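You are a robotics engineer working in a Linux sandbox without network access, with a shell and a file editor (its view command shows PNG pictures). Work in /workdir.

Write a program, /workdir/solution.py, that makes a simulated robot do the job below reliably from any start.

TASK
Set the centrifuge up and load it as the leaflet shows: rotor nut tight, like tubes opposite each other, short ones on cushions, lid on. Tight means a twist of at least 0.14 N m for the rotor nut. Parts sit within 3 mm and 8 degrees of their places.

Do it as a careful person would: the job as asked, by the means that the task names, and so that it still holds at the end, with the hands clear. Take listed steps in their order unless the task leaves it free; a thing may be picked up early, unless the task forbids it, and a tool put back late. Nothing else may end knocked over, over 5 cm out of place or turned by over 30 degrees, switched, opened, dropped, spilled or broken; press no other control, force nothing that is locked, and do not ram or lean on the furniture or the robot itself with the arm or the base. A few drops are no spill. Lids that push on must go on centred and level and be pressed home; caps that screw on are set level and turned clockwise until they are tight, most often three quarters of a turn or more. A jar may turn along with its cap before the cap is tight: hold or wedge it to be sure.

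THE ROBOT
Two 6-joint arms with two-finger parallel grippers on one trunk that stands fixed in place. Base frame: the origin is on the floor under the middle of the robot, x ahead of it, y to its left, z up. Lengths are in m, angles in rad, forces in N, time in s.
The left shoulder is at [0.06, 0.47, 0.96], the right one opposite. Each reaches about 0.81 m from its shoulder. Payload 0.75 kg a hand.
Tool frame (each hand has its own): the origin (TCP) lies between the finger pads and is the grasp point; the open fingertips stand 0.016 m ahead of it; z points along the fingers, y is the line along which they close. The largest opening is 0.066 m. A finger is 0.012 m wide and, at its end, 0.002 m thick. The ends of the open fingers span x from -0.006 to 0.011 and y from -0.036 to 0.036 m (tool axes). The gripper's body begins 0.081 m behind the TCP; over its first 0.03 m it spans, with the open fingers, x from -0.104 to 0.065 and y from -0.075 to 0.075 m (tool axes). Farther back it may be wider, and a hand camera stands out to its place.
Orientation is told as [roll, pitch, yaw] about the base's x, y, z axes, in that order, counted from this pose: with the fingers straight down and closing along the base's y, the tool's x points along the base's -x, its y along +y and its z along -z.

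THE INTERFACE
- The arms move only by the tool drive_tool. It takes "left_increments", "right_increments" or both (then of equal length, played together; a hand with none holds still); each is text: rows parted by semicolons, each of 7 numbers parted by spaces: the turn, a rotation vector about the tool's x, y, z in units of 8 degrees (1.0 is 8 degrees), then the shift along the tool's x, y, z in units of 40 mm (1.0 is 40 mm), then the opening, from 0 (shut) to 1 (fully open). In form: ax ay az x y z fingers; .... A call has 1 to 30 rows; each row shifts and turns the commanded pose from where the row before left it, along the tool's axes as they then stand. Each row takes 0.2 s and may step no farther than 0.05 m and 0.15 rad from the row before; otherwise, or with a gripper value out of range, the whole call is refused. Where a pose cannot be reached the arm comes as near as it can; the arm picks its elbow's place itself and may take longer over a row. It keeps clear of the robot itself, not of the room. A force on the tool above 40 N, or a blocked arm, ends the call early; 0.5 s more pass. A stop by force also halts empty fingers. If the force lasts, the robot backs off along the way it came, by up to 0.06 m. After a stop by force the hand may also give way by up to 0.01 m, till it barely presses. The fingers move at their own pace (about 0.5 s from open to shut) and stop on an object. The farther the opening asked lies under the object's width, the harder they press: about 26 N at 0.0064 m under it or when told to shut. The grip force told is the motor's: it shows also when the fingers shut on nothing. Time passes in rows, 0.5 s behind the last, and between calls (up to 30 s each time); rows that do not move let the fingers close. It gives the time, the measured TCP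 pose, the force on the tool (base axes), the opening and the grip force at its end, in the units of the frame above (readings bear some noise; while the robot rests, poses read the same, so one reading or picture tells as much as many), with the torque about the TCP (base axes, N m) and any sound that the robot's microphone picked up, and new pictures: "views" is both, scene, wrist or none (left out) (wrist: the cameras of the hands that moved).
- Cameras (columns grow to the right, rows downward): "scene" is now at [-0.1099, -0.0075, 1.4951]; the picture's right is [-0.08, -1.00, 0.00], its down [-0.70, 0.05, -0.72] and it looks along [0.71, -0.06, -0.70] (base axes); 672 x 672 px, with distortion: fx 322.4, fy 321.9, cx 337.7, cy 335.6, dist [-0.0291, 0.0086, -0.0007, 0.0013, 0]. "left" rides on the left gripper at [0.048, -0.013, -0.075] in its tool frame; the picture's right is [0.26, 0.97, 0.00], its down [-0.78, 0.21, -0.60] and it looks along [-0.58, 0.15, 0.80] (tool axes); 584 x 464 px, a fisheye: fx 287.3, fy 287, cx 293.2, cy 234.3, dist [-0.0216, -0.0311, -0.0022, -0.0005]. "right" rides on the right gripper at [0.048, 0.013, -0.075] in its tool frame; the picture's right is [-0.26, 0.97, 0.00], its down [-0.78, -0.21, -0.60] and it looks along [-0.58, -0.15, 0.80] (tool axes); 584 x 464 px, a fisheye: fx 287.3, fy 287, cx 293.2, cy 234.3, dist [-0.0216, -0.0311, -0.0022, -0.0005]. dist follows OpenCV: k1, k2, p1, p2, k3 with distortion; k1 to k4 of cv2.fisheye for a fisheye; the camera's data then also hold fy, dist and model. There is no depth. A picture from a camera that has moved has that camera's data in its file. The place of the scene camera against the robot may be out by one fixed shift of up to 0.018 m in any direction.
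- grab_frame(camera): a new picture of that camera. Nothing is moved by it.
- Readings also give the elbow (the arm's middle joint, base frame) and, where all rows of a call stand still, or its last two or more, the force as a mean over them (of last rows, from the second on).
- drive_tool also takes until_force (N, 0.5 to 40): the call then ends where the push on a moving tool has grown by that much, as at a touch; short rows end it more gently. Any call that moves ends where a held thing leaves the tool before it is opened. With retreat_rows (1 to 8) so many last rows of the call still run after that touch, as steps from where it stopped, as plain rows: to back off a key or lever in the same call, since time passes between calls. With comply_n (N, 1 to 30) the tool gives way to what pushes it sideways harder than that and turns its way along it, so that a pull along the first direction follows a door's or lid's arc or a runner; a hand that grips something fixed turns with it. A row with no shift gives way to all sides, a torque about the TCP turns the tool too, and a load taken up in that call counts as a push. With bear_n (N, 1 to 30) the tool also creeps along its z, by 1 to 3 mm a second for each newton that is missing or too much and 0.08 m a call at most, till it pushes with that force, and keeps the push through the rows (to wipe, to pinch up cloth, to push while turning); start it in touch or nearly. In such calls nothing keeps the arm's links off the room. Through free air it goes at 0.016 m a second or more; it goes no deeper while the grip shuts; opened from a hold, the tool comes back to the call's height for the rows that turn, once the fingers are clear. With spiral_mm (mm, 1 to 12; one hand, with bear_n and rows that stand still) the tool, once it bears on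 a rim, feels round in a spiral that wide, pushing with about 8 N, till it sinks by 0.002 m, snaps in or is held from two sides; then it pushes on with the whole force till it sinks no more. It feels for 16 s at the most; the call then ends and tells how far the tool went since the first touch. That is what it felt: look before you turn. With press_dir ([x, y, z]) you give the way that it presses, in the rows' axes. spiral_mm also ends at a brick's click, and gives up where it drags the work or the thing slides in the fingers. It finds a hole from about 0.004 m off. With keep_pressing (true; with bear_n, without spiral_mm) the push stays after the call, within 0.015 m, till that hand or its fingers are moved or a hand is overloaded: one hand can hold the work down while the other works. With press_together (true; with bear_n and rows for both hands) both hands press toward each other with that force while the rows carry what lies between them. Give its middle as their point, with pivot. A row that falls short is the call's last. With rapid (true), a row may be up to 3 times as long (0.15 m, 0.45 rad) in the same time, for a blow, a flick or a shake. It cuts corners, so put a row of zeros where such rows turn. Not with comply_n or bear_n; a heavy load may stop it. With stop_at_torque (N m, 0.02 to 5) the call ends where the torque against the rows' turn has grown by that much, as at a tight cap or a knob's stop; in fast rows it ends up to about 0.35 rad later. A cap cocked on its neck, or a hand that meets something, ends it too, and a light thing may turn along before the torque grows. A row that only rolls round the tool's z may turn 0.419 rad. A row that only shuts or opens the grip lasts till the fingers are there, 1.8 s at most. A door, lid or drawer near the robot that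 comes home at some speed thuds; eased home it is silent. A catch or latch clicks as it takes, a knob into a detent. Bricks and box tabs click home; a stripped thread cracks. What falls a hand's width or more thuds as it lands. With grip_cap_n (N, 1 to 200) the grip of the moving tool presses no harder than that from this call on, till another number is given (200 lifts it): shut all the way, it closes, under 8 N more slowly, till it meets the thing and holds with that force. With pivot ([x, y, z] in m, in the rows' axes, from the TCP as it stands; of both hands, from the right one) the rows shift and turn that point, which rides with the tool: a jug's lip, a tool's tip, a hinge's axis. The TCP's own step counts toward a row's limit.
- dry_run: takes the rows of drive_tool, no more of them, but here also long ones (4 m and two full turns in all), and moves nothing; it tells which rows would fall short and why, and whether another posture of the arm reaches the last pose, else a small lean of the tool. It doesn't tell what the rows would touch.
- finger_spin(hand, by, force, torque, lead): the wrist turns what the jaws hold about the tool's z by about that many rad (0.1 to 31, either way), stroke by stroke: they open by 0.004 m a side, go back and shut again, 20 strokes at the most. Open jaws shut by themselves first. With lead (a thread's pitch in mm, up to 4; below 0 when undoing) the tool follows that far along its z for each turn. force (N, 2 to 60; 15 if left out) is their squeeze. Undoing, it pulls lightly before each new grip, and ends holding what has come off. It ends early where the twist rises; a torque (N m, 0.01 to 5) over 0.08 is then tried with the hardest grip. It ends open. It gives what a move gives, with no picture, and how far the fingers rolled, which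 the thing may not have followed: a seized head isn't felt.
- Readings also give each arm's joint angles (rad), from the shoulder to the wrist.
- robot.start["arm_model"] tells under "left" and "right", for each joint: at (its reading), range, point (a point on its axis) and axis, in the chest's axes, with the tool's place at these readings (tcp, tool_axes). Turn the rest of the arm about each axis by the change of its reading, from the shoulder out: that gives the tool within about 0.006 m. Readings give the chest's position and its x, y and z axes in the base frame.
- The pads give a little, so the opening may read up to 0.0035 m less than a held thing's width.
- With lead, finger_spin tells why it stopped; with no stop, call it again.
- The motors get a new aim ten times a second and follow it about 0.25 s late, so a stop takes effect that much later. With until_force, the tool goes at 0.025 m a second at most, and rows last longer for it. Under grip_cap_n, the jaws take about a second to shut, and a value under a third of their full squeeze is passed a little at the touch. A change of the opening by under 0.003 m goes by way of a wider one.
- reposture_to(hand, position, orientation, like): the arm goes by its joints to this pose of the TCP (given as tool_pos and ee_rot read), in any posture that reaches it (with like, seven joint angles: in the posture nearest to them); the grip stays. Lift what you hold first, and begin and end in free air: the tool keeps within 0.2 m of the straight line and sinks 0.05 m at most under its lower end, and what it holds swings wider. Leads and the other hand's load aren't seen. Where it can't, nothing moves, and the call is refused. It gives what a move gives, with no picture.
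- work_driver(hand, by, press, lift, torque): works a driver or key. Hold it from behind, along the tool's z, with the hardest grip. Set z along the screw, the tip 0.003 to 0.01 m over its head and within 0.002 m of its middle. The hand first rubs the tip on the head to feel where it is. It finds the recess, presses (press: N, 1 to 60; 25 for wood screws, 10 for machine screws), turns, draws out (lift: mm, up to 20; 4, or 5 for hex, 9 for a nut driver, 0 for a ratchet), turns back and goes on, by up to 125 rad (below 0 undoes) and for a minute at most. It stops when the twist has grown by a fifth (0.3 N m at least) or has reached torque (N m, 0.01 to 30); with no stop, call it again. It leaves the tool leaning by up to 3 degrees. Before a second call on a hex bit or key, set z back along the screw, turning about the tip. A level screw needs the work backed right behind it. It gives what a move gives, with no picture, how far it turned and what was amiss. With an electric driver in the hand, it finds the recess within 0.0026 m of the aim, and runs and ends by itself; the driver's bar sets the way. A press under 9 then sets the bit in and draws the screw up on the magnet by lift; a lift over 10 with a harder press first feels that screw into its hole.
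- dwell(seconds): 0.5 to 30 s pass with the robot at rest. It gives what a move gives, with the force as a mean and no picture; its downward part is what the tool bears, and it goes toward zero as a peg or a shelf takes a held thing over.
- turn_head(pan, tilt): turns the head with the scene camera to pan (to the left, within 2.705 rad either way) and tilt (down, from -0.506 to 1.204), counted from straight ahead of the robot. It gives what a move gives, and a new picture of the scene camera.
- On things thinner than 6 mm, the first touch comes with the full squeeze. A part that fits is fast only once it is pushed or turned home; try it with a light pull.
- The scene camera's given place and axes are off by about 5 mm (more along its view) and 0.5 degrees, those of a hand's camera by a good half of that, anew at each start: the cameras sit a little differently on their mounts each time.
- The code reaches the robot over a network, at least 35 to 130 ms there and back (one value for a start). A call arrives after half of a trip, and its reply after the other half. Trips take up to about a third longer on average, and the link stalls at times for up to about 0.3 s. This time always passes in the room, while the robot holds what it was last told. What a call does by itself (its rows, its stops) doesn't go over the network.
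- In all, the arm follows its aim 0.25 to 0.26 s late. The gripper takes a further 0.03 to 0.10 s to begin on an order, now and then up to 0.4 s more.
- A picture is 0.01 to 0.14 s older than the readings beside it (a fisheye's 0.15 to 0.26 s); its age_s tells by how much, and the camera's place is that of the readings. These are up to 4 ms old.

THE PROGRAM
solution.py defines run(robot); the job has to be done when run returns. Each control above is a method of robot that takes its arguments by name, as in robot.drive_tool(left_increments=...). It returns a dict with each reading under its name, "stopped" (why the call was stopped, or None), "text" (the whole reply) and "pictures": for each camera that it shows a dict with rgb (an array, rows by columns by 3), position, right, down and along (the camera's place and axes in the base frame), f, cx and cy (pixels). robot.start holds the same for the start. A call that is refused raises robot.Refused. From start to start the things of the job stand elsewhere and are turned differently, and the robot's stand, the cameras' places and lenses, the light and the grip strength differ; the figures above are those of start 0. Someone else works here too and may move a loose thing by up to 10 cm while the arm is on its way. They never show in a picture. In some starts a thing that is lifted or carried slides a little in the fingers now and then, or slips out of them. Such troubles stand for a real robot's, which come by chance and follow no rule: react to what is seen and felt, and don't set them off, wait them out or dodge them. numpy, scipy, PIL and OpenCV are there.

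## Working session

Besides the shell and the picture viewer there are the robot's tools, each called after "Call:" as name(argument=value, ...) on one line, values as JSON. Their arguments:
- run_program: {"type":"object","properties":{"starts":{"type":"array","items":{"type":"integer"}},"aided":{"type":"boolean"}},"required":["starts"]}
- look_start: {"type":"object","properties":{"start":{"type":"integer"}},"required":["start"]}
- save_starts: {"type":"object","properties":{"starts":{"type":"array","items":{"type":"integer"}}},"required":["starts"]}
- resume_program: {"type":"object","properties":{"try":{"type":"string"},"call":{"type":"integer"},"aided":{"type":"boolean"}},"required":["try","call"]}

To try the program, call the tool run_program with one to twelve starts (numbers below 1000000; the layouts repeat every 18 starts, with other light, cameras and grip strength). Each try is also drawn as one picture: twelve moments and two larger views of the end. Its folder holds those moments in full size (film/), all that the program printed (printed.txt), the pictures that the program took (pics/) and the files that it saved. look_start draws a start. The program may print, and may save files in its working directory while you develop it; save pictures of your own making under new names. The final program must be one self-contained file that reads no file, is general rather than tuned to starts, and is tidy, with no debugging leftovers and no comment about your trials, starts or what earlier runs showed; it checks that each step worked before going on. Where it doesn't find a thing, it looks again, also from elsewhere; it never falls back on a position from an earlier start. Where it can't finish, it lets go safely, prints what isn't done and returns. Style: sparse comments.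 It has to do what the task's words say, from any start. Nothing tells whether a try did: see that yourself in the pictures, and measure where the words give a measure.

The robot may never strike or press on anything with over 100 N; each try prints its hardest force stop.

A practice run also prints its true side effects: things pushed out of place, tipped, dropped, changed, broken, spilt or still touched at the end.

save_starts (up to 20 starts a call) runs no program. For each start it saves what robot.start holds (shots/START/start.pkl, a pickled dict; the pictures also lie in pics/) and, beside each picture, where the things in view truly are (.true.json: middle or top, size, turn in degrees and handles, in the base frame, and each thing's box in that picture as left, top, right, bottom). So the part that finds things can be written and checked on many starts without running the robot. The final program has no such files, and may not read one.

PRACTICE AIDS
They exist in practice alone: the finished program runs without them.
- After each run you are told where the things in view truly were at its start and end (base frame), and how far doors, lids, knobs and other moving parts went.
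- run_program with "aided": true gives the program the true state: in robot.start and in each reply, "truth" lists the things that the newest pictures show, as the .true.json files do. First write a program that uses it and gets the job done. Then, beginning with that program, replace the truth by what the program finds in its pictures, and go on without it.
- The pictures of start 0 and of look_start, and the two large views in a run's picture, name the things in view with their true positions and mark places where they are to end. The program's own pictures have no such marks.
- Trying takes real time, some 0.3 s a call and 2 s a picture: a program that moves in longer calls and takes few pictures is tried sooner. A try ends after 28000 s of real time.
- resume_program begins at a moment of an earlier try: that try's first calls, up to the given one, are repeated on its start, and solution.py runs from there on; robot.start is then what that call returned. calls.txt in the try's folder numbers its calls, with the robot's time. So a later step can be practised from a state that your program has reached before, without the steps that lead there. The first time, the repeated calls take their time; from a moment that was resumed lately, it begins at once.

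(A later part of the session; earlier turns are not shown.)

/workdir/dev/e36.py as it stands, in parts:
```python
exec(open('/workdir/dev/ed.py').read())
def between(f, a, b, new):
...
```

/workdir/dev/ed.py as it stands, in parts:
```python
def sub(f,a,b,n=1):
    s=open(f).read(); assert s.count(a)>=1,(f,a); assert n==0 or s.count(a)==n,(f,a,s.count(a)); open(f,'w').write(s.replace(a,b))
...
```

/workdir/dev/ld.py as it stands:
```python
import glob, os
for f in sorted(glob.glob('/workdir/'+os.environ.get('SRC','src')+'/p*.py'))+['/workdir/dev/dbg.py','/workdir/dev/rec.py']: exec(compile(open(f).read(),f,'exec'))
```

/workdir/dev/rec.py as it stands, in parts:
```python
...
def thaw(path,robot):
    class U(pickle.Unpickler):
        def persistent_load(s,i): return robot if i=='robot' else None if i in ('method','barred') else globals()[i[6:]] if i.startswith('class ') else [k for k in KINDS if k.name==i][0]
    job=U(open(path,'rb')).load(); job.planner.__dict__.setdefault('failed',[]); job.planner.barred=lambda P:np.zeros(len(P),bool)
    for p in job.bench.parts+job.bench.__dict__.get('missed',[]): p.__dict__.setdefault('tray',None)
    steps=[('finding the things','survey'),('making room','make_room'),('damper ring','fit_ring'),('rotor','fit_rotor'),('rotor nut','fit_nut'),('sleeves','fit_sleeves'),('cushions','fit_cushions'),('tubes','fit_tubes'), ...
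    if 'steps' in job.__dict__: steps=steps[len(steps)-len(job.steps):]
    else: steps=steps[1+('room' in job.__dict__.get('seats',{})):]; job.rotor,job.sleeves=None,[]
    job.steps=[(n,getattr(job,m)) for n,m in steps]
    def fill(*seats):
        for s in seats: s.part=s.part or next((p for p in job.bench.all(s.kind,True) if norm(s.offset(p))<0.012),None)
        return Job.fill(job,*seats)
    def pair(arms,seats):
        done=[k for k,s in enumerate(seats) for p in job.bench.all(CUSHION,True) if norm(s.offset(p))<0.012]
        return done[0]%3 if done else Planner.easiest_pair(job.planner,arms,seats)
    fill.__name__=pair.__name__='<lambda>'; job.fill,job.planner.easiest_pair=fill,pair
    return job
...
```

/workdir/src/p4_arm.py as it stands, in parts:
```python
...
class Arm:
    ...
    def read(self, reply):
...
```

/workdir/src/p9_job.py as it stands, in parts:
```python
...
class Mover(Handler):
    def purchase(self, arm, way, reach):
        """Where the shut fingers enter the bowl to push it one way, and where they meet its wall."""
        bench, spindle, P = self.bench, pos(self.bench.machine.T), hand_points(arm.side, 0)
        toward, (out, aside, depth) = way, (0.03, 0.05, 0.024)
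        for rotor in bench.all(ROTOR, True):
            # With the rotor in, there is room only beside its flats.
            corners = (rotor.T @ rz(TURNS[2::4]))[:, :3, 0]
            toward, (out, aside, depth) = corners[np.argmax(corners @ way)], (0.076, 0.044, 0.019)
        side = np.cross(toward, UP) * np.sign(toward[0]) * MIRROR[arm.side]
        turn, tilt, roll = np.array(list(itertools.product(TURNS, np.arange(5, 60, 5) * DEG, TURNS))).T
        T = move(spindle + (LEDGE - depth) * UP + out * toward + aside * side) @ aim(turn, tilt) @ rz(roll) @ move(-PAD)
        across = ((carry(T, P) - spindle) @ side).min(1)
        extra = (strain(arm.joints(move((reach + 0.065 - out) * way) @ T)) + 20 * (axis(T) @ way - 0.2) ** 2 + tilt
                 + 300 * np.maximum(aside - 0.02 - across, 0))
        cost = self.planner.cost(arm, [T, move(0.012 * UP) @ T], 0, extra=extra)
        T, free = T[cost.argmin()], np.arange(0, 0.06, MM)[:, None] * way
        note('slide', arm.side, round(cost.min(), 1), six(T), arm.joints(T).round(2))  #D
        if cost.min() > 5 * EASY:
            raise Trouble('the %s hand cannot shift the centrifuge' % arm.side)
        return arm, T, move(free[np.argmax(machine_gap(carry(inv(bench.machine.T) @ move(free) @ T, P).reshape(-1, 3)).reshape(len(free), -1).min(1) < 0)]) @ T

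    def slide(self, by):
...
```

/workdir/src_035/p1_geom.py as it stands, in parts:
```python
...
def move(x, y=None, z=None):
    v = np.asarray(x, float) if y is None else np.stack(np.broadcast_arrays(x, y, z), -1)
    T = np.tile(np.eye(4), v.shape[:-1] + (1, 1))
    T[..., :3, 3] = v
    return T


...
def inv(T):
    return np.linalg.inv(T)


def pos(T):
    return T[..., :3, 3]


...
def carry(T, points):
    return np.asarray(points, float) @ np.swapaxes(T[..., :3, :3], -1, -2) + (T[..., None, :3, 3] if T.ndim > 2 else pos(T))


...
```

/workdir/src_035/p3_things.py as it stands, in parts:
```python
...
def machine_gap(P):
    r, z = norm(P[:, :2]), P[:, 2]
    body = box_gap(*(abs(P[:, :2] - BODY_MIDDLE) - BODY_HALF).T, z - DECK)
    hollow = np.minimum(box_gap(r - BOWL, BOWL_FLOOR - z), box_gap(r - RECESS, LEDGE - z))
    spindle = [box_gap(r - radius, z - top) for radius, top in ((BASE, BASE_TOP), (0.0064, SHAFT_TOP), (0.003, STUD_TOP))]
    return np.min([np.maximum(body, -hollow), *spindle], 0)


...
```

```bash
cd /workdir && cat src/p5_bench.py; cat src/p4_arm.py
```

```text
# ---------------------------------------------------------------- what stands on the table

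def likeness(view, kind, T):
    """How well the best blob of a picture fits a part in a pose, and that blob."""
    middle = carry(T, kind.middle)
    blobs = view.blobs(kind.hue)
    if not blobs or view.at(view.blind, view.project(middle)):
        return 0.0, None
    expected = Blob(view.project(carry(T, kind.patch)))
    size = np.linalg.norm(expected.axes)
    leeway = view.f[0] * (0.012 + 0.005 / norm(middle - pos(view.T))) + 0.15 * size
    misfits = [(norm(b.middle - expected.middle) / leeway) ** 2
               + (np.linalg.norm(b.axes - expected.axes) / (0.16 * size + 0.5)) ** 2 for b in blobs]
    return np.exp(-min(misfits)) * min(1, size / 8), blobs[int(np.argmin(misfits))]


class Bench:
    def __init__(self):
        self.machine, self.leaflet, self.trays, self.parts = Part(None, None), None, [], []
        self.missed = []

    def all(self, kind, seated=False):
        return [p for p in self.parts if p.kind is kind and p.seated == seated]

    def lacks(self, kind):
        return sum(p.kind is kind for p in self.parts) < kind.count

    def floor(self, points):
        """The height of the surface under points."""
        height = np.zeros(np.shape(points)[:-1])
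        for tray in self.trays:
            height[(abs(carry(inv(tray), points)[..., :2]) < TRAY_HALF).all(-1)] = TRAY_FLOOR
        P = carry(inv(self.machine.T), points)[..., :2]
        height[(abs(P - BODY_MIDDLE) < BODY_HALF).all(-1)] = DECK
        height[norm(P) < BOWL] = SHAFT_TOP if self.all(ROTOR, True) else BOWL_FLOOR
        return TABLE + height

    def off_wall(self, points):
        """How far points are from the wall along the right end of the table."""
        return points[..., 1] - self.machine.T[1, 3] + HALF_TABLE

    def gap(self, points, without=(), limit=0.03):
        """How far points are from everything but the table top, up to a limit."""
        P = np.reshape(points, (-1, 3))
        gap = np.minimum(np.minimum(box_gap(P[:, 0] - 0.17, P[:, 2] - 0.9), self.off_wall(P)), limit)
        if self.leaflet is not None:
            gap = np.minimum(gap, leaflet_gap(carry(inv(self.leaflet), P)))
        low = np.flatnonzero(P[:, 2] < TABLE + 0.165 + limit)
        solids = ([(self.machine.T, 0.24, machine_gap)] + [(tray, 0.2, tray_gap) for tray in self.trays]
                  + [(p.T, np.hypot(p.kind.radius, p.kind.length), p.kind.gap) for p in self.parts if p not in without])
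        P = P[low]
        squares = (P ** 2).sum(1)
        for T, reach, solid in solids:
            near = squares - 2 * P @ pos(T) + pos(T) @ pos(T) < (reach + limit) ** 2
            if near.any():
                gap[low[near]] = np.minimum(gap[low[near]], solid(carry(inv(T), P[near])))
        return gap.reshape(np.shape(points)[:-1])

    def casing(self, eye):
        """What shows of the centrifuge itself."""
        return deck_outline(eye) if self.all(ROTOR, True) else machine_outline(eye)

    def rotor_showing(self, eye):
        E, T = rotor_outline(eye), inv(self.machine.T) @ self.all(ROTOR, True)[0].T
        return E[seen_through(placed(T, E), carry(T, eye), RECESS - 2 * MM, DECK)]

    def landmark(self, eye):
        """The outline that the seats are found by: the centrifuge's, then that of its rim and its rotor."""
        for rotor in self.all(ROTOR, True):
            T = inv(self.machine.T) @ rotor.T
            return np.vstack([rim_outline(eye), placed(T, self.rotor_showing(carry(inv(T), eye)))])
        return machine_outline(eye)

    def rotor_turn(self):
        return heading(inv(self.machine.T) @ self.all(ROTOR, True)[0].T)

    def turn_rotor(self, by):
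        """The rotor turns freely on the spindle and takes its load along."""
        M, rotor = self.machine.T, self.all(ROTOR, True)[0]
        rotor.T = M @ move(0, 0, ROTOR_FOOT) @ rz(self.rotor_turn() + by)
        for part in (p for p in self.parts if p.seated and p.kind.lies):
            part.T = M @ rz(by) @ inv(M) @ part.T

    def in_sight(self, view, part):
        return (not view.at(view.blind, view.project(part.middle()))
                and self.gap(np.linspace(part.middle(), pos(view.T), 60), [part]).min() > 0)

    def shaded(self, point, eyes):
        """Whether the centrifuge's casing hides a point on the table from each of some places."""
        share = np.clip((TABLE + DECK - point[2]) / np.maximum(eyes[..., 2:] - point[2], MM), 0, 1)
        crossing = carry(inv(self.machine.T), point + share * (eyes - point))[..., :2]
        return (abs(crossing - BODY_MIDDLE) < BODY_HALF).all(-1) & (self.floor(point) < TABLE + TRAY_RIM)

    def unhidden(self, view, part):
        """A picture without the places where other things stand in front of a part."""
        def away(thing):
            return norm(thing.middle() - pos(view.T))

        hulls = [hull for p in self.parts if p is not part and p.kind.radius < 0.05 and away(p) < away(part) for hull in p.hulls()]
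        if machine_gap(carry(inv(self.machine.T), np.linspace(pos(part.T), pos(view.T), 40))).min() < 0 and not self.aboard(part):
            hulls.append(carry(self.machine.T, BODY_CORNERS))
        if part.kind is CUSHION:
            hulls += [hull for tray in self.trays for hull in carry(tray @ HOLDERS, hoop(CUP, HOLDER_TOP, 12, ANY)[:, :3])]
        return view.without(hulls)

    def aboard(self, part):
        return self.floor(part.middle()) > TABLE + TRAY_RIM

    def forget(self, part):
        self.parts.remove(part)
        self.missed.append(part)

    def in_the_open(self, point, eye, room):
        gaps = self.gap(point + np.linspace(0, 0.04, 9)[:, None] * unit(eye - point), self.all(ROTOR, True))
        return gaps[0] > room and gaps.min() > -2 * MM

    def guesses(self, view, blob, kind):
        """Poses in which a part could rest so as to show as a blob."""
        rests = [(kind.middle[2], [np.eye(4)])]
        if kind.lies:
            rests.append((kind.radius, rz(np.arange(12 if kind.length > 0.03 else 6) * 30 * DEG) @ ry(np.pi / 2)))
        for (height, turns), floor in itertools.product(rests, (0, TRAY_FLOOR, BOWL_FLOOR, SHAFT_TOP, DECK)):
            P = view.on_level(blob.middle, TABLE + floor + height)
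            size = blob.area * (norm(P - pos(view.T)) / view.f[0]) ** 2 / (np.ptp(kind.patch[:, 0]) * np.ptp(kind.patch, axis=0)[1:])
            if (size.max() > 0.4 and size.min() < 2 and abs(self.floor(P) - TABLE - floor) < MM and TABLE_EDGE < P[0] < 0.85
                    and self.in_the_open(P, pos(view.T), min(kind.grip_radius, height) / 2)):
                for R in turns:
                    T = move(P) @ R @ move(-kind.middle)
                    yield move(P - view.on_level(Blob(view.project(carry(T, kind.patch))).middle, P[2])) @ T

    def find(self, views, kind, least):
        """Adds the parts of a kind that the pictures show and that are not yet known."""
        known = [(view, *likeness(view, p.kind, p.T)) for view in views for p in self.parts if p.kind.hue == kind.hue]
        used, options = {b for view, score, blob in known if score > 0.1 for b in view.within(blob, kind.hue)}, []
        for view in views:
            for blob in view.blobs(kind.hue):
                guesses = [] if blob in used else [(likeness(view, kind, T)[0], T) for T in self.guesses(view, blob, kind)]
                guesses.sort(key=lambda guess: -guess[0] * (1 + axis(guess[1])[2]))
                options += [(T, [likeness(v, kind, T) for v in views]) for score, T in guesses[:3] if score > 0.25]
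        fallen = 0.75 if any(p.kind is kind for p in self.missed) else 0.45
        while options:
            scores = [sum(s for s, blob in marks if blob not in used) * (1 if axis(T)[2] > 0.5 else fallen) for T, marks in options]
            T, marks = options.pop(int(np.argmax(scores)))
            if max(scores) < least * (1 if self.lacks(kind) else 1 + 0.1 * len(views)):
                break
            part = Part(kind, T)
            seen = [(v, blob) for v, (s, blob) in zip(views, marks) if s > 0.1 and blob not in used]
            used |= {b for view, blob in seen for b in view.within(blob, kind.hue)}
            matched = self.refine(sorted((v for v, _ in seen), key=lambda v: norm(pos(v.T) - pos(T)))[:3], part, 6 * MM)
            part.score = max(scores), matched  #D
            misled = sum(p.kind is kind and norm(p.middle() - part.middle()) < 0.012 for p in self.missed)
            if matched > (0.55 if kind is CUSHION and part.lying() else 0.3) and misled < 3 and self.gap(part.middle(), self.all(ROTOR, True)) > 2 * MM:
                self.parts.append(part)
                note('found', kind.name, len(views), six(part.T), np.round(part.score, 2))  #D

    def refine(self, views, part, reach):
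        """Fits a resting part to pictures. Returns the share of its outline that was matched."""
        kind, about, shifts = part.kind, move(part.middle()), steps(reach, max(reach / 6, 1.5 * MM))
        if part.lying():
            turns = steps(1.5 if kind is CUSHION else np.pi, 0.1)
            part.T = search(views, kind.outline, part.T, grid(0, 0, turns, shifts[::2], shifts[::2], 0), about)
        elif kind is not ROTOR and axis(part.T)[2] > np.cos(8 * DEG):
            part.T = about @ move(-kind.middle)
        turns = steps(0.52, 0.08) if kind is ROTOR else 0
        T = search(views, part.outline, part.T, grid(0, 0, turns, shifts, shifts, 0), about)
        sway = 5 if kind is ROTOR else 0 if kind in TUBES or part.lying() else 1.5
        part.T, matched = fit(views, part.outline, T, spread([sway, sway, 10], [5, 5, 1.5]), move(carry(T, kind.middle)))
        if len(views) == 1 and kind.radius < 0.05:
            self.ground(part, pos(views[0].T))
        return matched

    def ground(self, part, eye):
        """One picture tells the distance badly: slides a part along the line of sight onto the surface under it."""
        middle, kind = part.middle(), part.kind
        drop = middle[2] - self.floor(middle) - (kind.radius if part.lying() else kind.middle[2])
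        if abs(drop) < 0.012 and not self.aboard(part):
            part.T = move(np.clip(drop, -5 * MM, 5 * MM) * (middle - eye) / max(eye[2] - middle[2], 0.05)) @ part.T


# ---------------------------------------------------------------- an arm

# What the readings miss: joint offsets, the joints' give under gravity, the fingers' place on the wrist, the shoulder's.
ERROR_SPREAD = np.concatenate([[0.04] * 6, [0.03] * 6, spread(0.5, 1.5), [3 * MM] * 3])


def gravity(side, q):
    m = MIRROR[side]
    upper, fore = np.sin(q[..., 1] + CRANK), np.sin(q[..., 1] + q[..., 2])
    elbow = rz(m * q[..., 0]) @ ry(q[..., 1] + q[..., 2])
    moment = np.cross(axis(forward(side, q)), -UP)
    pitch, roll, bend = ((moment * a).sum(-1) for a in (elbow[..., :3, 1], m * axis(elbow), (elbow @ rz(m * q[..., 3]))[..., :3, 1]))
    return np.stack([0 * fore, 0.55 * upper + 0.35 * fore + 0.1 * pitch, 0.75 * fore + 0.25 * pitch, roll, bend, 0 * fore], -1)


def true_pose(side, q, errors):
    return move(errors[18:]) @ forward(side, q + errors[:6] + errors[6:12] * gravity(side, q)) @ twist(errors[12:18])


SAG = np.array([0, -1.9, -0.4, -0.3, -0.3, 0]) * DEG
PLAY = np.array([0.2, 1.1, 0.4, 0.15, 0.22, 0.12]) * DEG


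def rates(pose, q):
    """How a pose turns and shifts, in its own axes, with each joint."""
    T = pose(q + 1e-6 * np.eye(7, 6, -1))
    return untwist(inv(T[0]) @ T[1:]).T / 1e-6


class Arm:
    def __init__(self, robot, side):
        self.robot, self.side, self.twin = robot, side, None
        self.errors, self.fix, self.sightings = np.zeros(21), np.eye(4), []
        self.grip, self.held, self.hold, self.source, self.white = 1.0, None, None, None, 1.0
        self.read(robot.start)
        self.order, self.taut, self.bias = self.q.copy(), np.zeros(6), np.zeros(6)
        self.told_mount = self.mount = inv(forward(side, self.q)) @ View(robot.start['pictures'][side]).T

    def read(self, reply):
        side, T = self.side, move(reply[self.side + '_tool_pos'])
        T[:3, :3] = Rotation.from_euler('xyz', reply[side + '_ee_rot']).as_matrix()
        q = np.delete(reply[side + '_joint angles'], 2)
        J = rates(lambda q: forward(side, q), q) / spread(0.04, 0.1)[:, None]
        miss = untwist(inv(forward(side, q)) @ T @ ry(np.pi)) / spread(0.04, 0.1)
        self.q = q + np.linalg.solve(J.T @ J + np.eye(6) / (0.04 * DEG) ** 2, J.T @ miss)
        self.opening, self.force = reply[side + '_opening'], np.array(reply[side + '_ft_force'])
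        self.torque = np.array(reply[side + '_wrist_torque'])
        if self.held:
            self.held.T = self.pose() @ self.hold

    def pose(self, q=None):
        return self.fix @ true_pose(self.side, self.q if q is None else q, self.errors)

    def correct(self, motion):
        self.fix = motion @ self.fix
        if self.held:
            self.held.T = self.pose() @ self.hold

    def joints(self, T):
        e = self.errors
        q = ideal = inverse(self.side, move(-e[18:]) @ inv(self.fix) @ T @ inv(twist(e[12:18])))
        for _ in range(2):
            q = ideal - e[:6] - e[6:12] * gravity(self.side, q)
        q[..., 2] = np.where(ideal[..., 2] < CRANK + 0.05, np.minimum(q[..., 2], ideal[..., 2]), q[..., 2])
        return q

    def forearm(self, q):
        elbow = move(SHOULDER[self.side]) @ rz(MIRROR[self.side] * q[..., 0]) @ ry(q[..., 1]) @ move(UPPER)
        return carry(elbow @ ry(q[..., 2]), np.linspace([0, 0, 0], [0, 0, FORE], 7))

    def hulls(self):
        cube = np.array(list(itertools.product((-0.035, 0.035), repeat=3)))
        return ([carry(self.pose(), hull) for hull in hand_hulls(self.side, self.opening)]
                + [(self.forearm(self.q)[:, None] + cube).reshape(-1, 3)])

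    def look(self):
        view = View(self.robot.grab_frame(camera=self.side)['pictures'][self.side], self.white)
        self.q = inverse(self.side, view.T @ inv(self.told_mount))
        view.T = self.mount
        view.paint(view.blind, finger_hulls(self.opening), 2)
        view.arm, view.T = self, self.pose() @ self.mount
        return view

    def find_mount(self):
        """Finds the camera's place on the hand from the open fingers' edges."""
        view = View(self.robot.grab_frame(camera=self.side)['pictures'][self.side])
        view.T, shifts = self.told_mount, steps(9 * MM, MM)
        T = search([view], finger_outline, np.eye(4), grid(0, 0, 0, shifts, shifts, shifts))
        T, matched = fit([view], finger_outline, T, spread(0.25, 3), about=view.T, prior=np.eye(4))
        self.mount = inv(T) @ self.told_mount
        return matched

    def call(self, control, **arguments):
        reply = getattr(self.robot, control)(**arguments)
        for arm in (self, self.twin):
            arm.read(reply)
            arm.order = arm.q if reply['stopped'] else arm.order
        return reply

    def dropped(self):
        return self.held is not None and self.opening < self.held.kind.grip_radius

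    def carry_on(self, stopped):
        """Takes up the commands again after a stop, and checks that the fingers still hold their part."""
        if stopped:
            for arm in (self, self.twin):
                arm.reposture(arm.q)
        if self.dropped():
            raise Trouble('the %s slipped out of the fingers' % self.held.kind.name)
        return stopped

    def drive(self, rows, **options):
        """Plays rows of turns and shifts. Returns why the arm stopped early, or None."""
        text = '; '.join(' '.join('%.6f' % v for v in (*row / np.repeat([8 * DEG, 0.04], 3), self.grip)) for row in rows)
        reply = self.call('drive_tool', **{self.side + '_increments': text}, **options)
        stopped = reply['stopped'] or ('out of reach' if 'out of reach' in reply['text'] else None)
        if stopped or 'sound' in reply['text'] or 'bear_n' in options: note('TEXT', self.side, stopped, [l for l in reply['text'].split('\n') if not l.startswith(('left', 'right', 'chest', 'head', 'clock'))], self.force)  #D
        return self.carry_on(stopped or 'bear_n' in options)

    def send(self, orders):
        """Plays commanded joint angles, one to a row."""
        for i in range(0, len(orders), 30):
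            T = forward(self.side, np.vstack([self.order, *orders[i:i + 30]]))
            rows = untwist(inv(T[:-1]) @ T[1:])
            self.order = orders[i:i + 30][-1]
            stopped = self.drive(rows, rapid=bool((norm(rows[:, :3]) > 0.145).any() or (norm(rows[:, 3:]) > 0.048).any()))
            if stopped:
                return stopped
        return None

    def lead(self, q):
        """How far the command must lie ahead of the joints for their sag, their friction and the load."""
        return SAG * gravity(self.side, q) + self.taut * PLAY + self.bias

    def reposture(self, q):
        """Gives the arm its command outright, which is more exact than rows are."""
        self.taut = np.sign(np.round((q - self.q) / (0.06 * DEG)))
        order = np.clip(q + self.lead(q), LOW - 0.03, HIGH + 0.015)
        T = forward(self.side, order) @ ry(np.pi)
        try:
            reply = self.call('reposture_to', hand=self.side, position=pos(T).tolist(), like=np.insert(order, 2, 0).tolist(),
                              orientation=Rotation.from_matrix(T[:3, :3]).as_euler('xyz').tolist())
        except self.robot.Refused as refusal:  #R except self.robot.Refused:
            note('REFUSED', refusal)  #D
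            return None if q is self.q else self.send(list(np.linspace(self.order, order, 4)[1:]))
        self.order = self.order if reply['stopped'] else order
        if reply['stopped'] or 'sound' in reply['text']: note('TEXT', self.side, reply['stopped'], [l for l in reply['text'].split('\n') if not l.startswith(('left', 'right', 'chest', 'head', 'clock'))], self.force)  #D
        return reply['stopped']

    def slacken(self):
        self.bias = np.zeros(6)
        self.reposture(self.q)

    def bear(self, direction, force, **options):
        self.drive(np.zeros((1 if options else 15, 6)), bear_n=force, press_dir=(direction @ self.pose()[:3, :3]).tolist(), **options)

    def follow(self, path, speed=1.0):
        """Goes through joint angles, easing in and out, and leads each joint by its sag and its friction."""
        orders = [self.order]
        for a, b in zip([self.q, *path], path):
            moving = abs(b - a) > 0.05 * DEG
            self.taut, before = np.where(moving, np.sign(b - a), self.taut), self.taut
            orders.append(np.where(moving & (self.taut != before), a + self.lead(b) - 0.2 * self.taut * PLAY, orders[-1]))
            orders.append(np.where(moving, b + self.lead(b), orders[-1]))
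        fine = np.vstack([orders[0]] + [np.linspace(a, b, 5)[1:] for a, b in zip(orders, orders[1:])])
        T = forward(self.side, fine)
        d = untwist(inv(T[:-1]) @ T[1:])
        effort = np.max([norm(d[:, :3]) / 0.125, norm(d[:, 3:]) / 0.04, abs(np.diff(fine, axis=0)).max(1) / 0.14], 0)
        effort = np.concatenate([[0], np.cumsum(effort / np.tile(np.repeat([1, speed], 4), len(path)) + 1e-9)])
        count = int(np.ceil(effort[-1]))
        pace = np.ones(count) if count < 4 else np.concatenate([[0.4, 0.8], np.ones(count - 2), [0.65, 0.3]])
        marks = np.cumsum(pace) / pace.sum() * effort[-1]
        rows = list(np.column_stack([np.interp(marks, effort, column) for column in fine.T]))
        return self.send(rows + rows[-1:])

    def glide(self, *poses, speed=0.6):
        """Takes the tool along straight lines."""
        way = [self.pose()]
        for T in poses:
            start, step = way[-1], untwist(inv(way[-1]) @ T)
            way += [start @ twist(step * s) for s in np.linspace(0, 1, int(norm(step[3:]) / 0.02 + norm(step[:3]) / 0.2) + 2)[1:]]
        path = np.clip(self.joints(np.array(way[1:])), LOW, HIGH)
        if not self.follow(path, speed):
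            self.bias = self.bias + 0.5 * np.clip(path[-1] - self.q, -DEG, DEG)

    def nudge(self, T, gain=0.35):
        """One small step to a tool pose; what the joints fall short is added to their lead."""
        q = np.clip(self.joints(T), LOW, HIGH)
        stopped = self.carry_on(self.reposture(q))
        self.bias = self.bias + gain * (q - self.q)
        return stopped

    def settle(self, goal, leeway, stride=0.012):
        """Nudges the tool down to a pose, till the pads are within some leeway of theirs or get no nearer."""
        away = [np.inf] * 3
        for attempt in range(9):
            miss = untwist(inv(goal @ move(PAD)) @ self.pose() @ move(PAD))
            note('   settle', six(twist(miss)), self.force)  #D
            away.append(norm(miss[3:]))
            if norm(miss / leeway) < 1.2 + 0.2 * attempt:
                break
            if away[-1] > max(0.8 * away[-4], 3 * MM):
                return self.slacken()
            above = self.pose()[2, 3] - goal[2, 3]
            self.nudge(move(max(above - stride, 0) * UP) @ goal)

    def jaws(self, opening):
        self.grip = float(np.clip(opening / STROKE, 0, 1))
        return self.send([self.order] * 2)
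```

```bash
cd /workdir && python3 - <<'E'
exec(open('/workdir/dev/ed.py').read())
sub('/workdir/dev/rec.py',"""    steps=[('finding the things'""","""    if job.__dict__.get('origin') is None: job.origin=pos(job.bench.machine.T)
    steps=[('finding the things'""")
sub(p9,"""        return arm, T, move(free[np.argmax(machine_gap(carry(inv(bench.machine.T) @ move(free) @ T, P).reshape(-1, 3)).reshape(len(free), -1).min(1) < 0)]) @ T
""","""        touching = [machine_gap(carry(inv(bench.machine.T) @ move(step) @ T, P)).min() < 0 for step in free]
        return arm, T, move(free[np.argmax(touching)]) @ T
""")
E
cat dev/ed.py dev/ld.py; (python3 dev/plan.py 0 1 2 3 4 5 6 7 8 > v/plan_a.txt 2>&1 &  python3 dev/plan.py 9 10 11 12 13 14 15 16 17 > v/plan_b.txt 2>&1; wait); cat v/plan_a.txt v/plan_b.txt
```

```text
def sub(f,a,b,n=1):
    s=open(f).read(); assert s.count(a)>=1,(f,a); assert n==0 or s.count(a)==n,(f,a,s.count(a)); open(f,'w').write(s.replace(a,b))
p1,p2,p3,p4,p5,p6,p7,p8,p9=['/workdir/src/'+x+'.py' for x in 'p1_geom p2_vision p3_things p4_arm p5_bench p6_plan p7_see p8_job p9_job'.split()]
import glob, os
for f in sorted(glob.glob('/workdir/'+os.environ.get('SRC','src')+'/p*.py'))+['/workdir/dev/dbg.py','/workdir/dev/rec.py']: exec(compile(open(f).read(),f,'exec'))
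L0 dam:l4.3/-30/e0.86,0.85 cus:l1.1/10/e2.39,0.94 cus:l4.5/60/e1.60,1.37 36s
L1 ([slee, damp], 78, 0,0:43.5 -20,0:20.6 -38,0:18.7 -55,0:18.7 -70,0:19.5 -78,0:20.8 -20,28:22.2 -38,28:21.2 -55,28:20.0 -70,28:20.7 -78,28:22.1, ->, array([-55.,   0.,   0.])) slidel4.3 slider2.1 sle:r1.3/45/e0.83,1.49>[ 0.61 -0.62] slidel7.6 slider2.3 ([damp], 59, 0,0:12.0 -20,0:13.0 -38,0:13.9 -55,0:15.7 -59,0:15.9 -20,28:14.7 -38,28:15.3 -55,28:17.0 -59,28:17.2, ->, array([0., 0., 0.])) dam:l11.8/50/e0.80,1.29>[ 0.33 -0.05] cus:r0.9/10/e1.07,1.28 cus:l0.2/20/e2.21,1.25>[ 0.33 -0.05] cus:r0.8/10/e1.47,1.58 86s
L2 ([slee], 87, 0,0:37.7 -20,0:19.2 -38,0:16.1 -55,0:6.8 -20,28:17.2, ->, array([-55.,   0.,   0.])) slidel2.1 slider2.9 sle:l2.0/50/e0.79,1.56>[0.52 0.56] slidel2.2 slider2.2 cus:l0.8/10/e1.36,1.16 cus:l1.1/10/e2.33,0.98 46s
L3 ([damp], 86, 0,0:8.6 -20,0:9.6 -38,0:10.5 -55,0:11.3 -70,0:12.1 -20,-28:11.3 -38,-28:11.9 -55,-28:12.7, ->, array([0., 0., 0.])) ([damp], 86, 0,0:8.6 -20,0:9.6 -38,0:10.5 -55,0:11.3 -70,0:12.1 -20,-28:11.3 -38,-28:11.9 -55,-28:12.7, ->, array([0., 0., 0.])) dam:l16.4/50/e0.83,1.41>[ 0.37 -0.04] rot:l9.1/40/e1.48,0.60 sle:r4.2/-5/e0.59,1.24 sle:l0.5/40/e0.98,1.55>[ 0.37 -0.04] sle:l3.2/55/e0.74,1.42>[ 0.37 -0.04] cus:r1.3/10/e0.84,1.42 cus:l0.2/15/e1.89,1.04>[ 0.37 -0.04] cus:r0.8/10/e1.34,1.26 81s
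L4 ([slee], 65, 0,0:9.9 -20,0:6.9 -38,0:5.9, ->, array([-38.,   0.,   0.])) slidel2.1 slider2.8 cus:l1.0/10/e2.45,1.36 cus:l1.5/15/e1.63,1.39 68s
L5 ([slee], 74, 0,0:29.7 -20,0:5.0, ->, array([-20.,   0.,   0.])) slidel2.6 slider2.2 cus:l0.9/10/e1.37,1.01 cus:l4.5/55/e1.61,1.42 44s
L6 cus:l0.9/10/e2.08,1.30 cus:l1.0/10/e2.25,1.19 47s
L7 ([slee], 68, 0,0:18.3 -20,0:5.0, ->, array([-20.,   0.,   0.])) slidel2.2 slider2.6 cus:l1.2/10/e0.97,0.95 cus:l1.7/15/e1.08,0.96 54s
L8 (added cushion) cus:l2.5/20/e2.14,0.91 cus:l2.9/20/e1.93,0.85 37s
L9 ([damp, roto], 58, 0,0:107.5 -20,0:74.8 -38,0:33.2 -55,0:19.3 -58,0:16.1, ->, array([-57.72,   0.  ,   0.  ])) slidel4.1 slider2.1 rot:r0.9/25/e0.90,1.45>[ 0.61 -0.62] dam:r4.3/45/e0.76,1.75>[ 0.41 -0.62] slidel4.1 slider2.3 cus:l0.2/10/e1.95,1.02>[ 0.31 -0.05] cus:r0.8/10/e1.55,1.62 cus:l4.4/60/e1.44,1.05 84s
L10 cus:l4.6/55/e1.49,1.34 cus:l4.9/-10/e0.87,0.89 44s
L11 ([gree], 93, 0,0:30.4 -20,0:16.8 -38,0:7.6 -55,0:6.8, ->, array([-55.,   0.,   0.])) slidel2.1 slider2.9 gre:l1.5/40/e0.75,1.38>[0.62 0.32] slidel2.3 slider2.2 sle:r3.7/60/e0.76,1.21 cus:l1.0/10/e2.25,1.09 cus:l1.3/10/e2.40,0.94 43s
L12 ([slee, cush], 69, 0,0:45.5 -20,0:21.0 -38,0:21.9 -55,0:22.6 -69,0:24.3 -20,28:27.9 -38,28:23.4 -55,28:23.9 -69,28:25.5, ->, array([-20.,   0.,   0.])) slidel2.5 slider2.1 dam:l4.9/20/e2.05,0.94 sle:l3.7/45/e0.61,1.21 cus:l1.5/10/e1.53,1.00 ([cush], 49, 0,0:15.8 -20,0:22.8 -38,0:23.7 -49,0:25.3 -20,28:24.5 -38,28:25.2 -49,28:26.6, ->, array([0., 0., 0.])) cus:l8.7/30/e1.47,1.79>[0.33 0.05] cus:r0.9/10/e1.00,1.29 74s
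L13 ([slee], 88, 0,0:40.4 -20,0:26.9 -38,0:9.5 -55,0:6.8 -20,28:30.3, ->, array([-55.,   0.,   0.])) slidel2.8 slider2.1 sle:r3.0/50/e0.68,1.64>[ 0.47 -0.58] slidel2.2 slider2.3 cus:l1.1/10/e2.08,0.90 cus:l1.0/35/e0.91,1.74>[0.35 0.04] cus:r1.0/10/e0.95,1.02 84s
L14 cus:l1.1/10/e2.45,1.04 cus:l2.9/75/e1.43,1.33 35s
L15 ([damp], 88, 0,0:74.0 -20,0:78.4 -38,0:63.3 -55,0:42.1 -70,0:25.6 -85,0:9.9 -88,0:9.5, ->, array([-88.48,   0.  ,   0.  ])) slidel2.6 slider2.2 dam:r4.3/40/e0.73,1.65>[ 0.51 -0.53] slidel2.2 slider2.4 cus:l1.0/10/e2.05,1.01 cus:l4.6/35/e1.36,0.97 55s
L16 ([damp, gree], 67, 0,0:140.9 -20,0:107.9 -38,0:74.9 -55,0:31.5 -67,0:18.2 -20,-28:41.9 -38,-28:25.8 -55,-28:16.3 -67,-28:13.6, ->, array([-67.33, -28.  ,   0.  ])) slidel3.7 slider2.8 gre:r2.7/50/e0.74,1.71>[ 0.53 -0.52] sle:l0.4/30/e0.88,1.42>[0.63 0.28] dam:l3.4/40/e0.78,1.77>[0.47 0.46] slidel2.3 slider2.1 cus:l2.3/20/e1.72,0.95 cus:l2.6/20/e1.86,0.90 80s
L17 ([slee, roto], 66, 0,0:87.0 -20,0:28.6 -38,0:18.4 -55,0:11.0, ->, array([-55.,   0.,   0.])) slidel2.1 slider2.8 sle:r3.7/55/e0.72,1.46>[ 0.51 -0.45] rot:l4.2/45/e0.79,1.54>[0.53 0.59] slidel2.3 slider2.2 cus:l0.8/10/e1.77,1.16 cus:l1.0/10/e2.37,1.33 19s
```

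```bash
cd /workdir && (SRC=src_035 python3 dev/plan.py 3 1 > v/plan_a.txt 2>&1 &  STEPS="fit_ring fit_rotor fit_nut fit_sleeves" python3 dev/plan.py 2 5 13 > v/plan_b.txt 2>&1; wait); cat v/plan_a.txt v/plan_b.txt
```

```text
L3 ([damp], 86, 0,0:8.6 -20,0:9.6 -38,0:10.5 -55,0:11.3 -70,0:12.1 -20,-28:11.3 -38,-28:11.9 -55,-28:12.7, ->, array([0., 0., 0.]), 0) dam:l16.4/50/e0.83,1.41>[ 0.37 -0.04] rot:l9.1/40/e1.48,0.60 sle:r4.2/-5/e0.59,1.24 sle:l0.5/40/e0.98,1.55>[ 0.37 -0.04] sle:l3.2/55/e0.74,1.42>[ 0.37 -0.04] cus:r1.3/10/e0.84,1.42 cus:l0.2/15/e1.89,1.04>[ 0.37 -0.04] cus:r0.8/10/e1.34,1.26 78s
L1 ([slee, damp], 78, 0,0:43.5 -20,0:20.6 -38,0:18.7 -55,0:18.7 -70,0:19.5 -78,0:20.8 -20,28:22.2 -38,28:21.2 -55,28:20.0 -70,28:20.7 -78,28:22.1, ->, array([-55.,   0.,   0.]), 1) slidel4.3 slider2.1 sle:r1.3/45/e0.83,1.49>[ 0.61 -0.62] slidel7.6 slider2.3 dam:l11.8/50/e0.80,1.29>[ 0.33 -0.05] cus:r0.9/10/e1.07,1.28 cus:l0.2/20/e2.21,1.25>[ 0.33 -0.05] cus:r0.8/10/e1.47,1.58 27s
the left hand cannot shift the centrifuge
the left hand cannot shift the centrifuge
the left hand cannot shift the centrifuge
L2 ([slee], 87, 0,0:37.7 -20,0:25.2 -38,0:22.1 -55,0:12.8 -20,28:23.2, ->, array([-55.,   0.,   0.])) slidel33.3 !!the left hand cannot shift the centrifuge slidel33.3 !!the left hand cannot shift the centrifuge slidel33.3 !!the left hand cannot shift the centrifuge sle:l37.7/45/e0.66,1.47 40s
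the left hand cannot shift the centrifuge
the left hand cannot shift the centrifuge
the left hand cannot shift the centrifuge
L5 ([slee], 74, 0,0:29.7 -20,0:11.0, ->, array([-20.,   0.,   0.])) slidel30.6 !!the left hand cannot shift the centrifuge slidel30.6 !!the left hand cannot shift the centrifuge slidel30.6 !!the left hand cannot shift the centrifuge sle:r15.9/30/e0.51,1.33 31s
the left hand cannot shift the centrifuge
the left hand cannot shift the centrifuge
the left hand cannot shift the centrifuge
no hand can get at the sleeve
L13 ([slee], 88, 0,0:40.4 -20,0:32.9 -38,0:15.5 -55,0:12.8 -20,28:36.3, ->, array([-55.,   0.,   0.])) slidel33.8 !!the left hand cannot shift the centrifuge slidel33.8 !!the left hand cannot shift the centrifuge slidel33.8 !!the left hand cannot shift the centrifuge !!no hand can get at the sleeve (added sleeve) 19s
```

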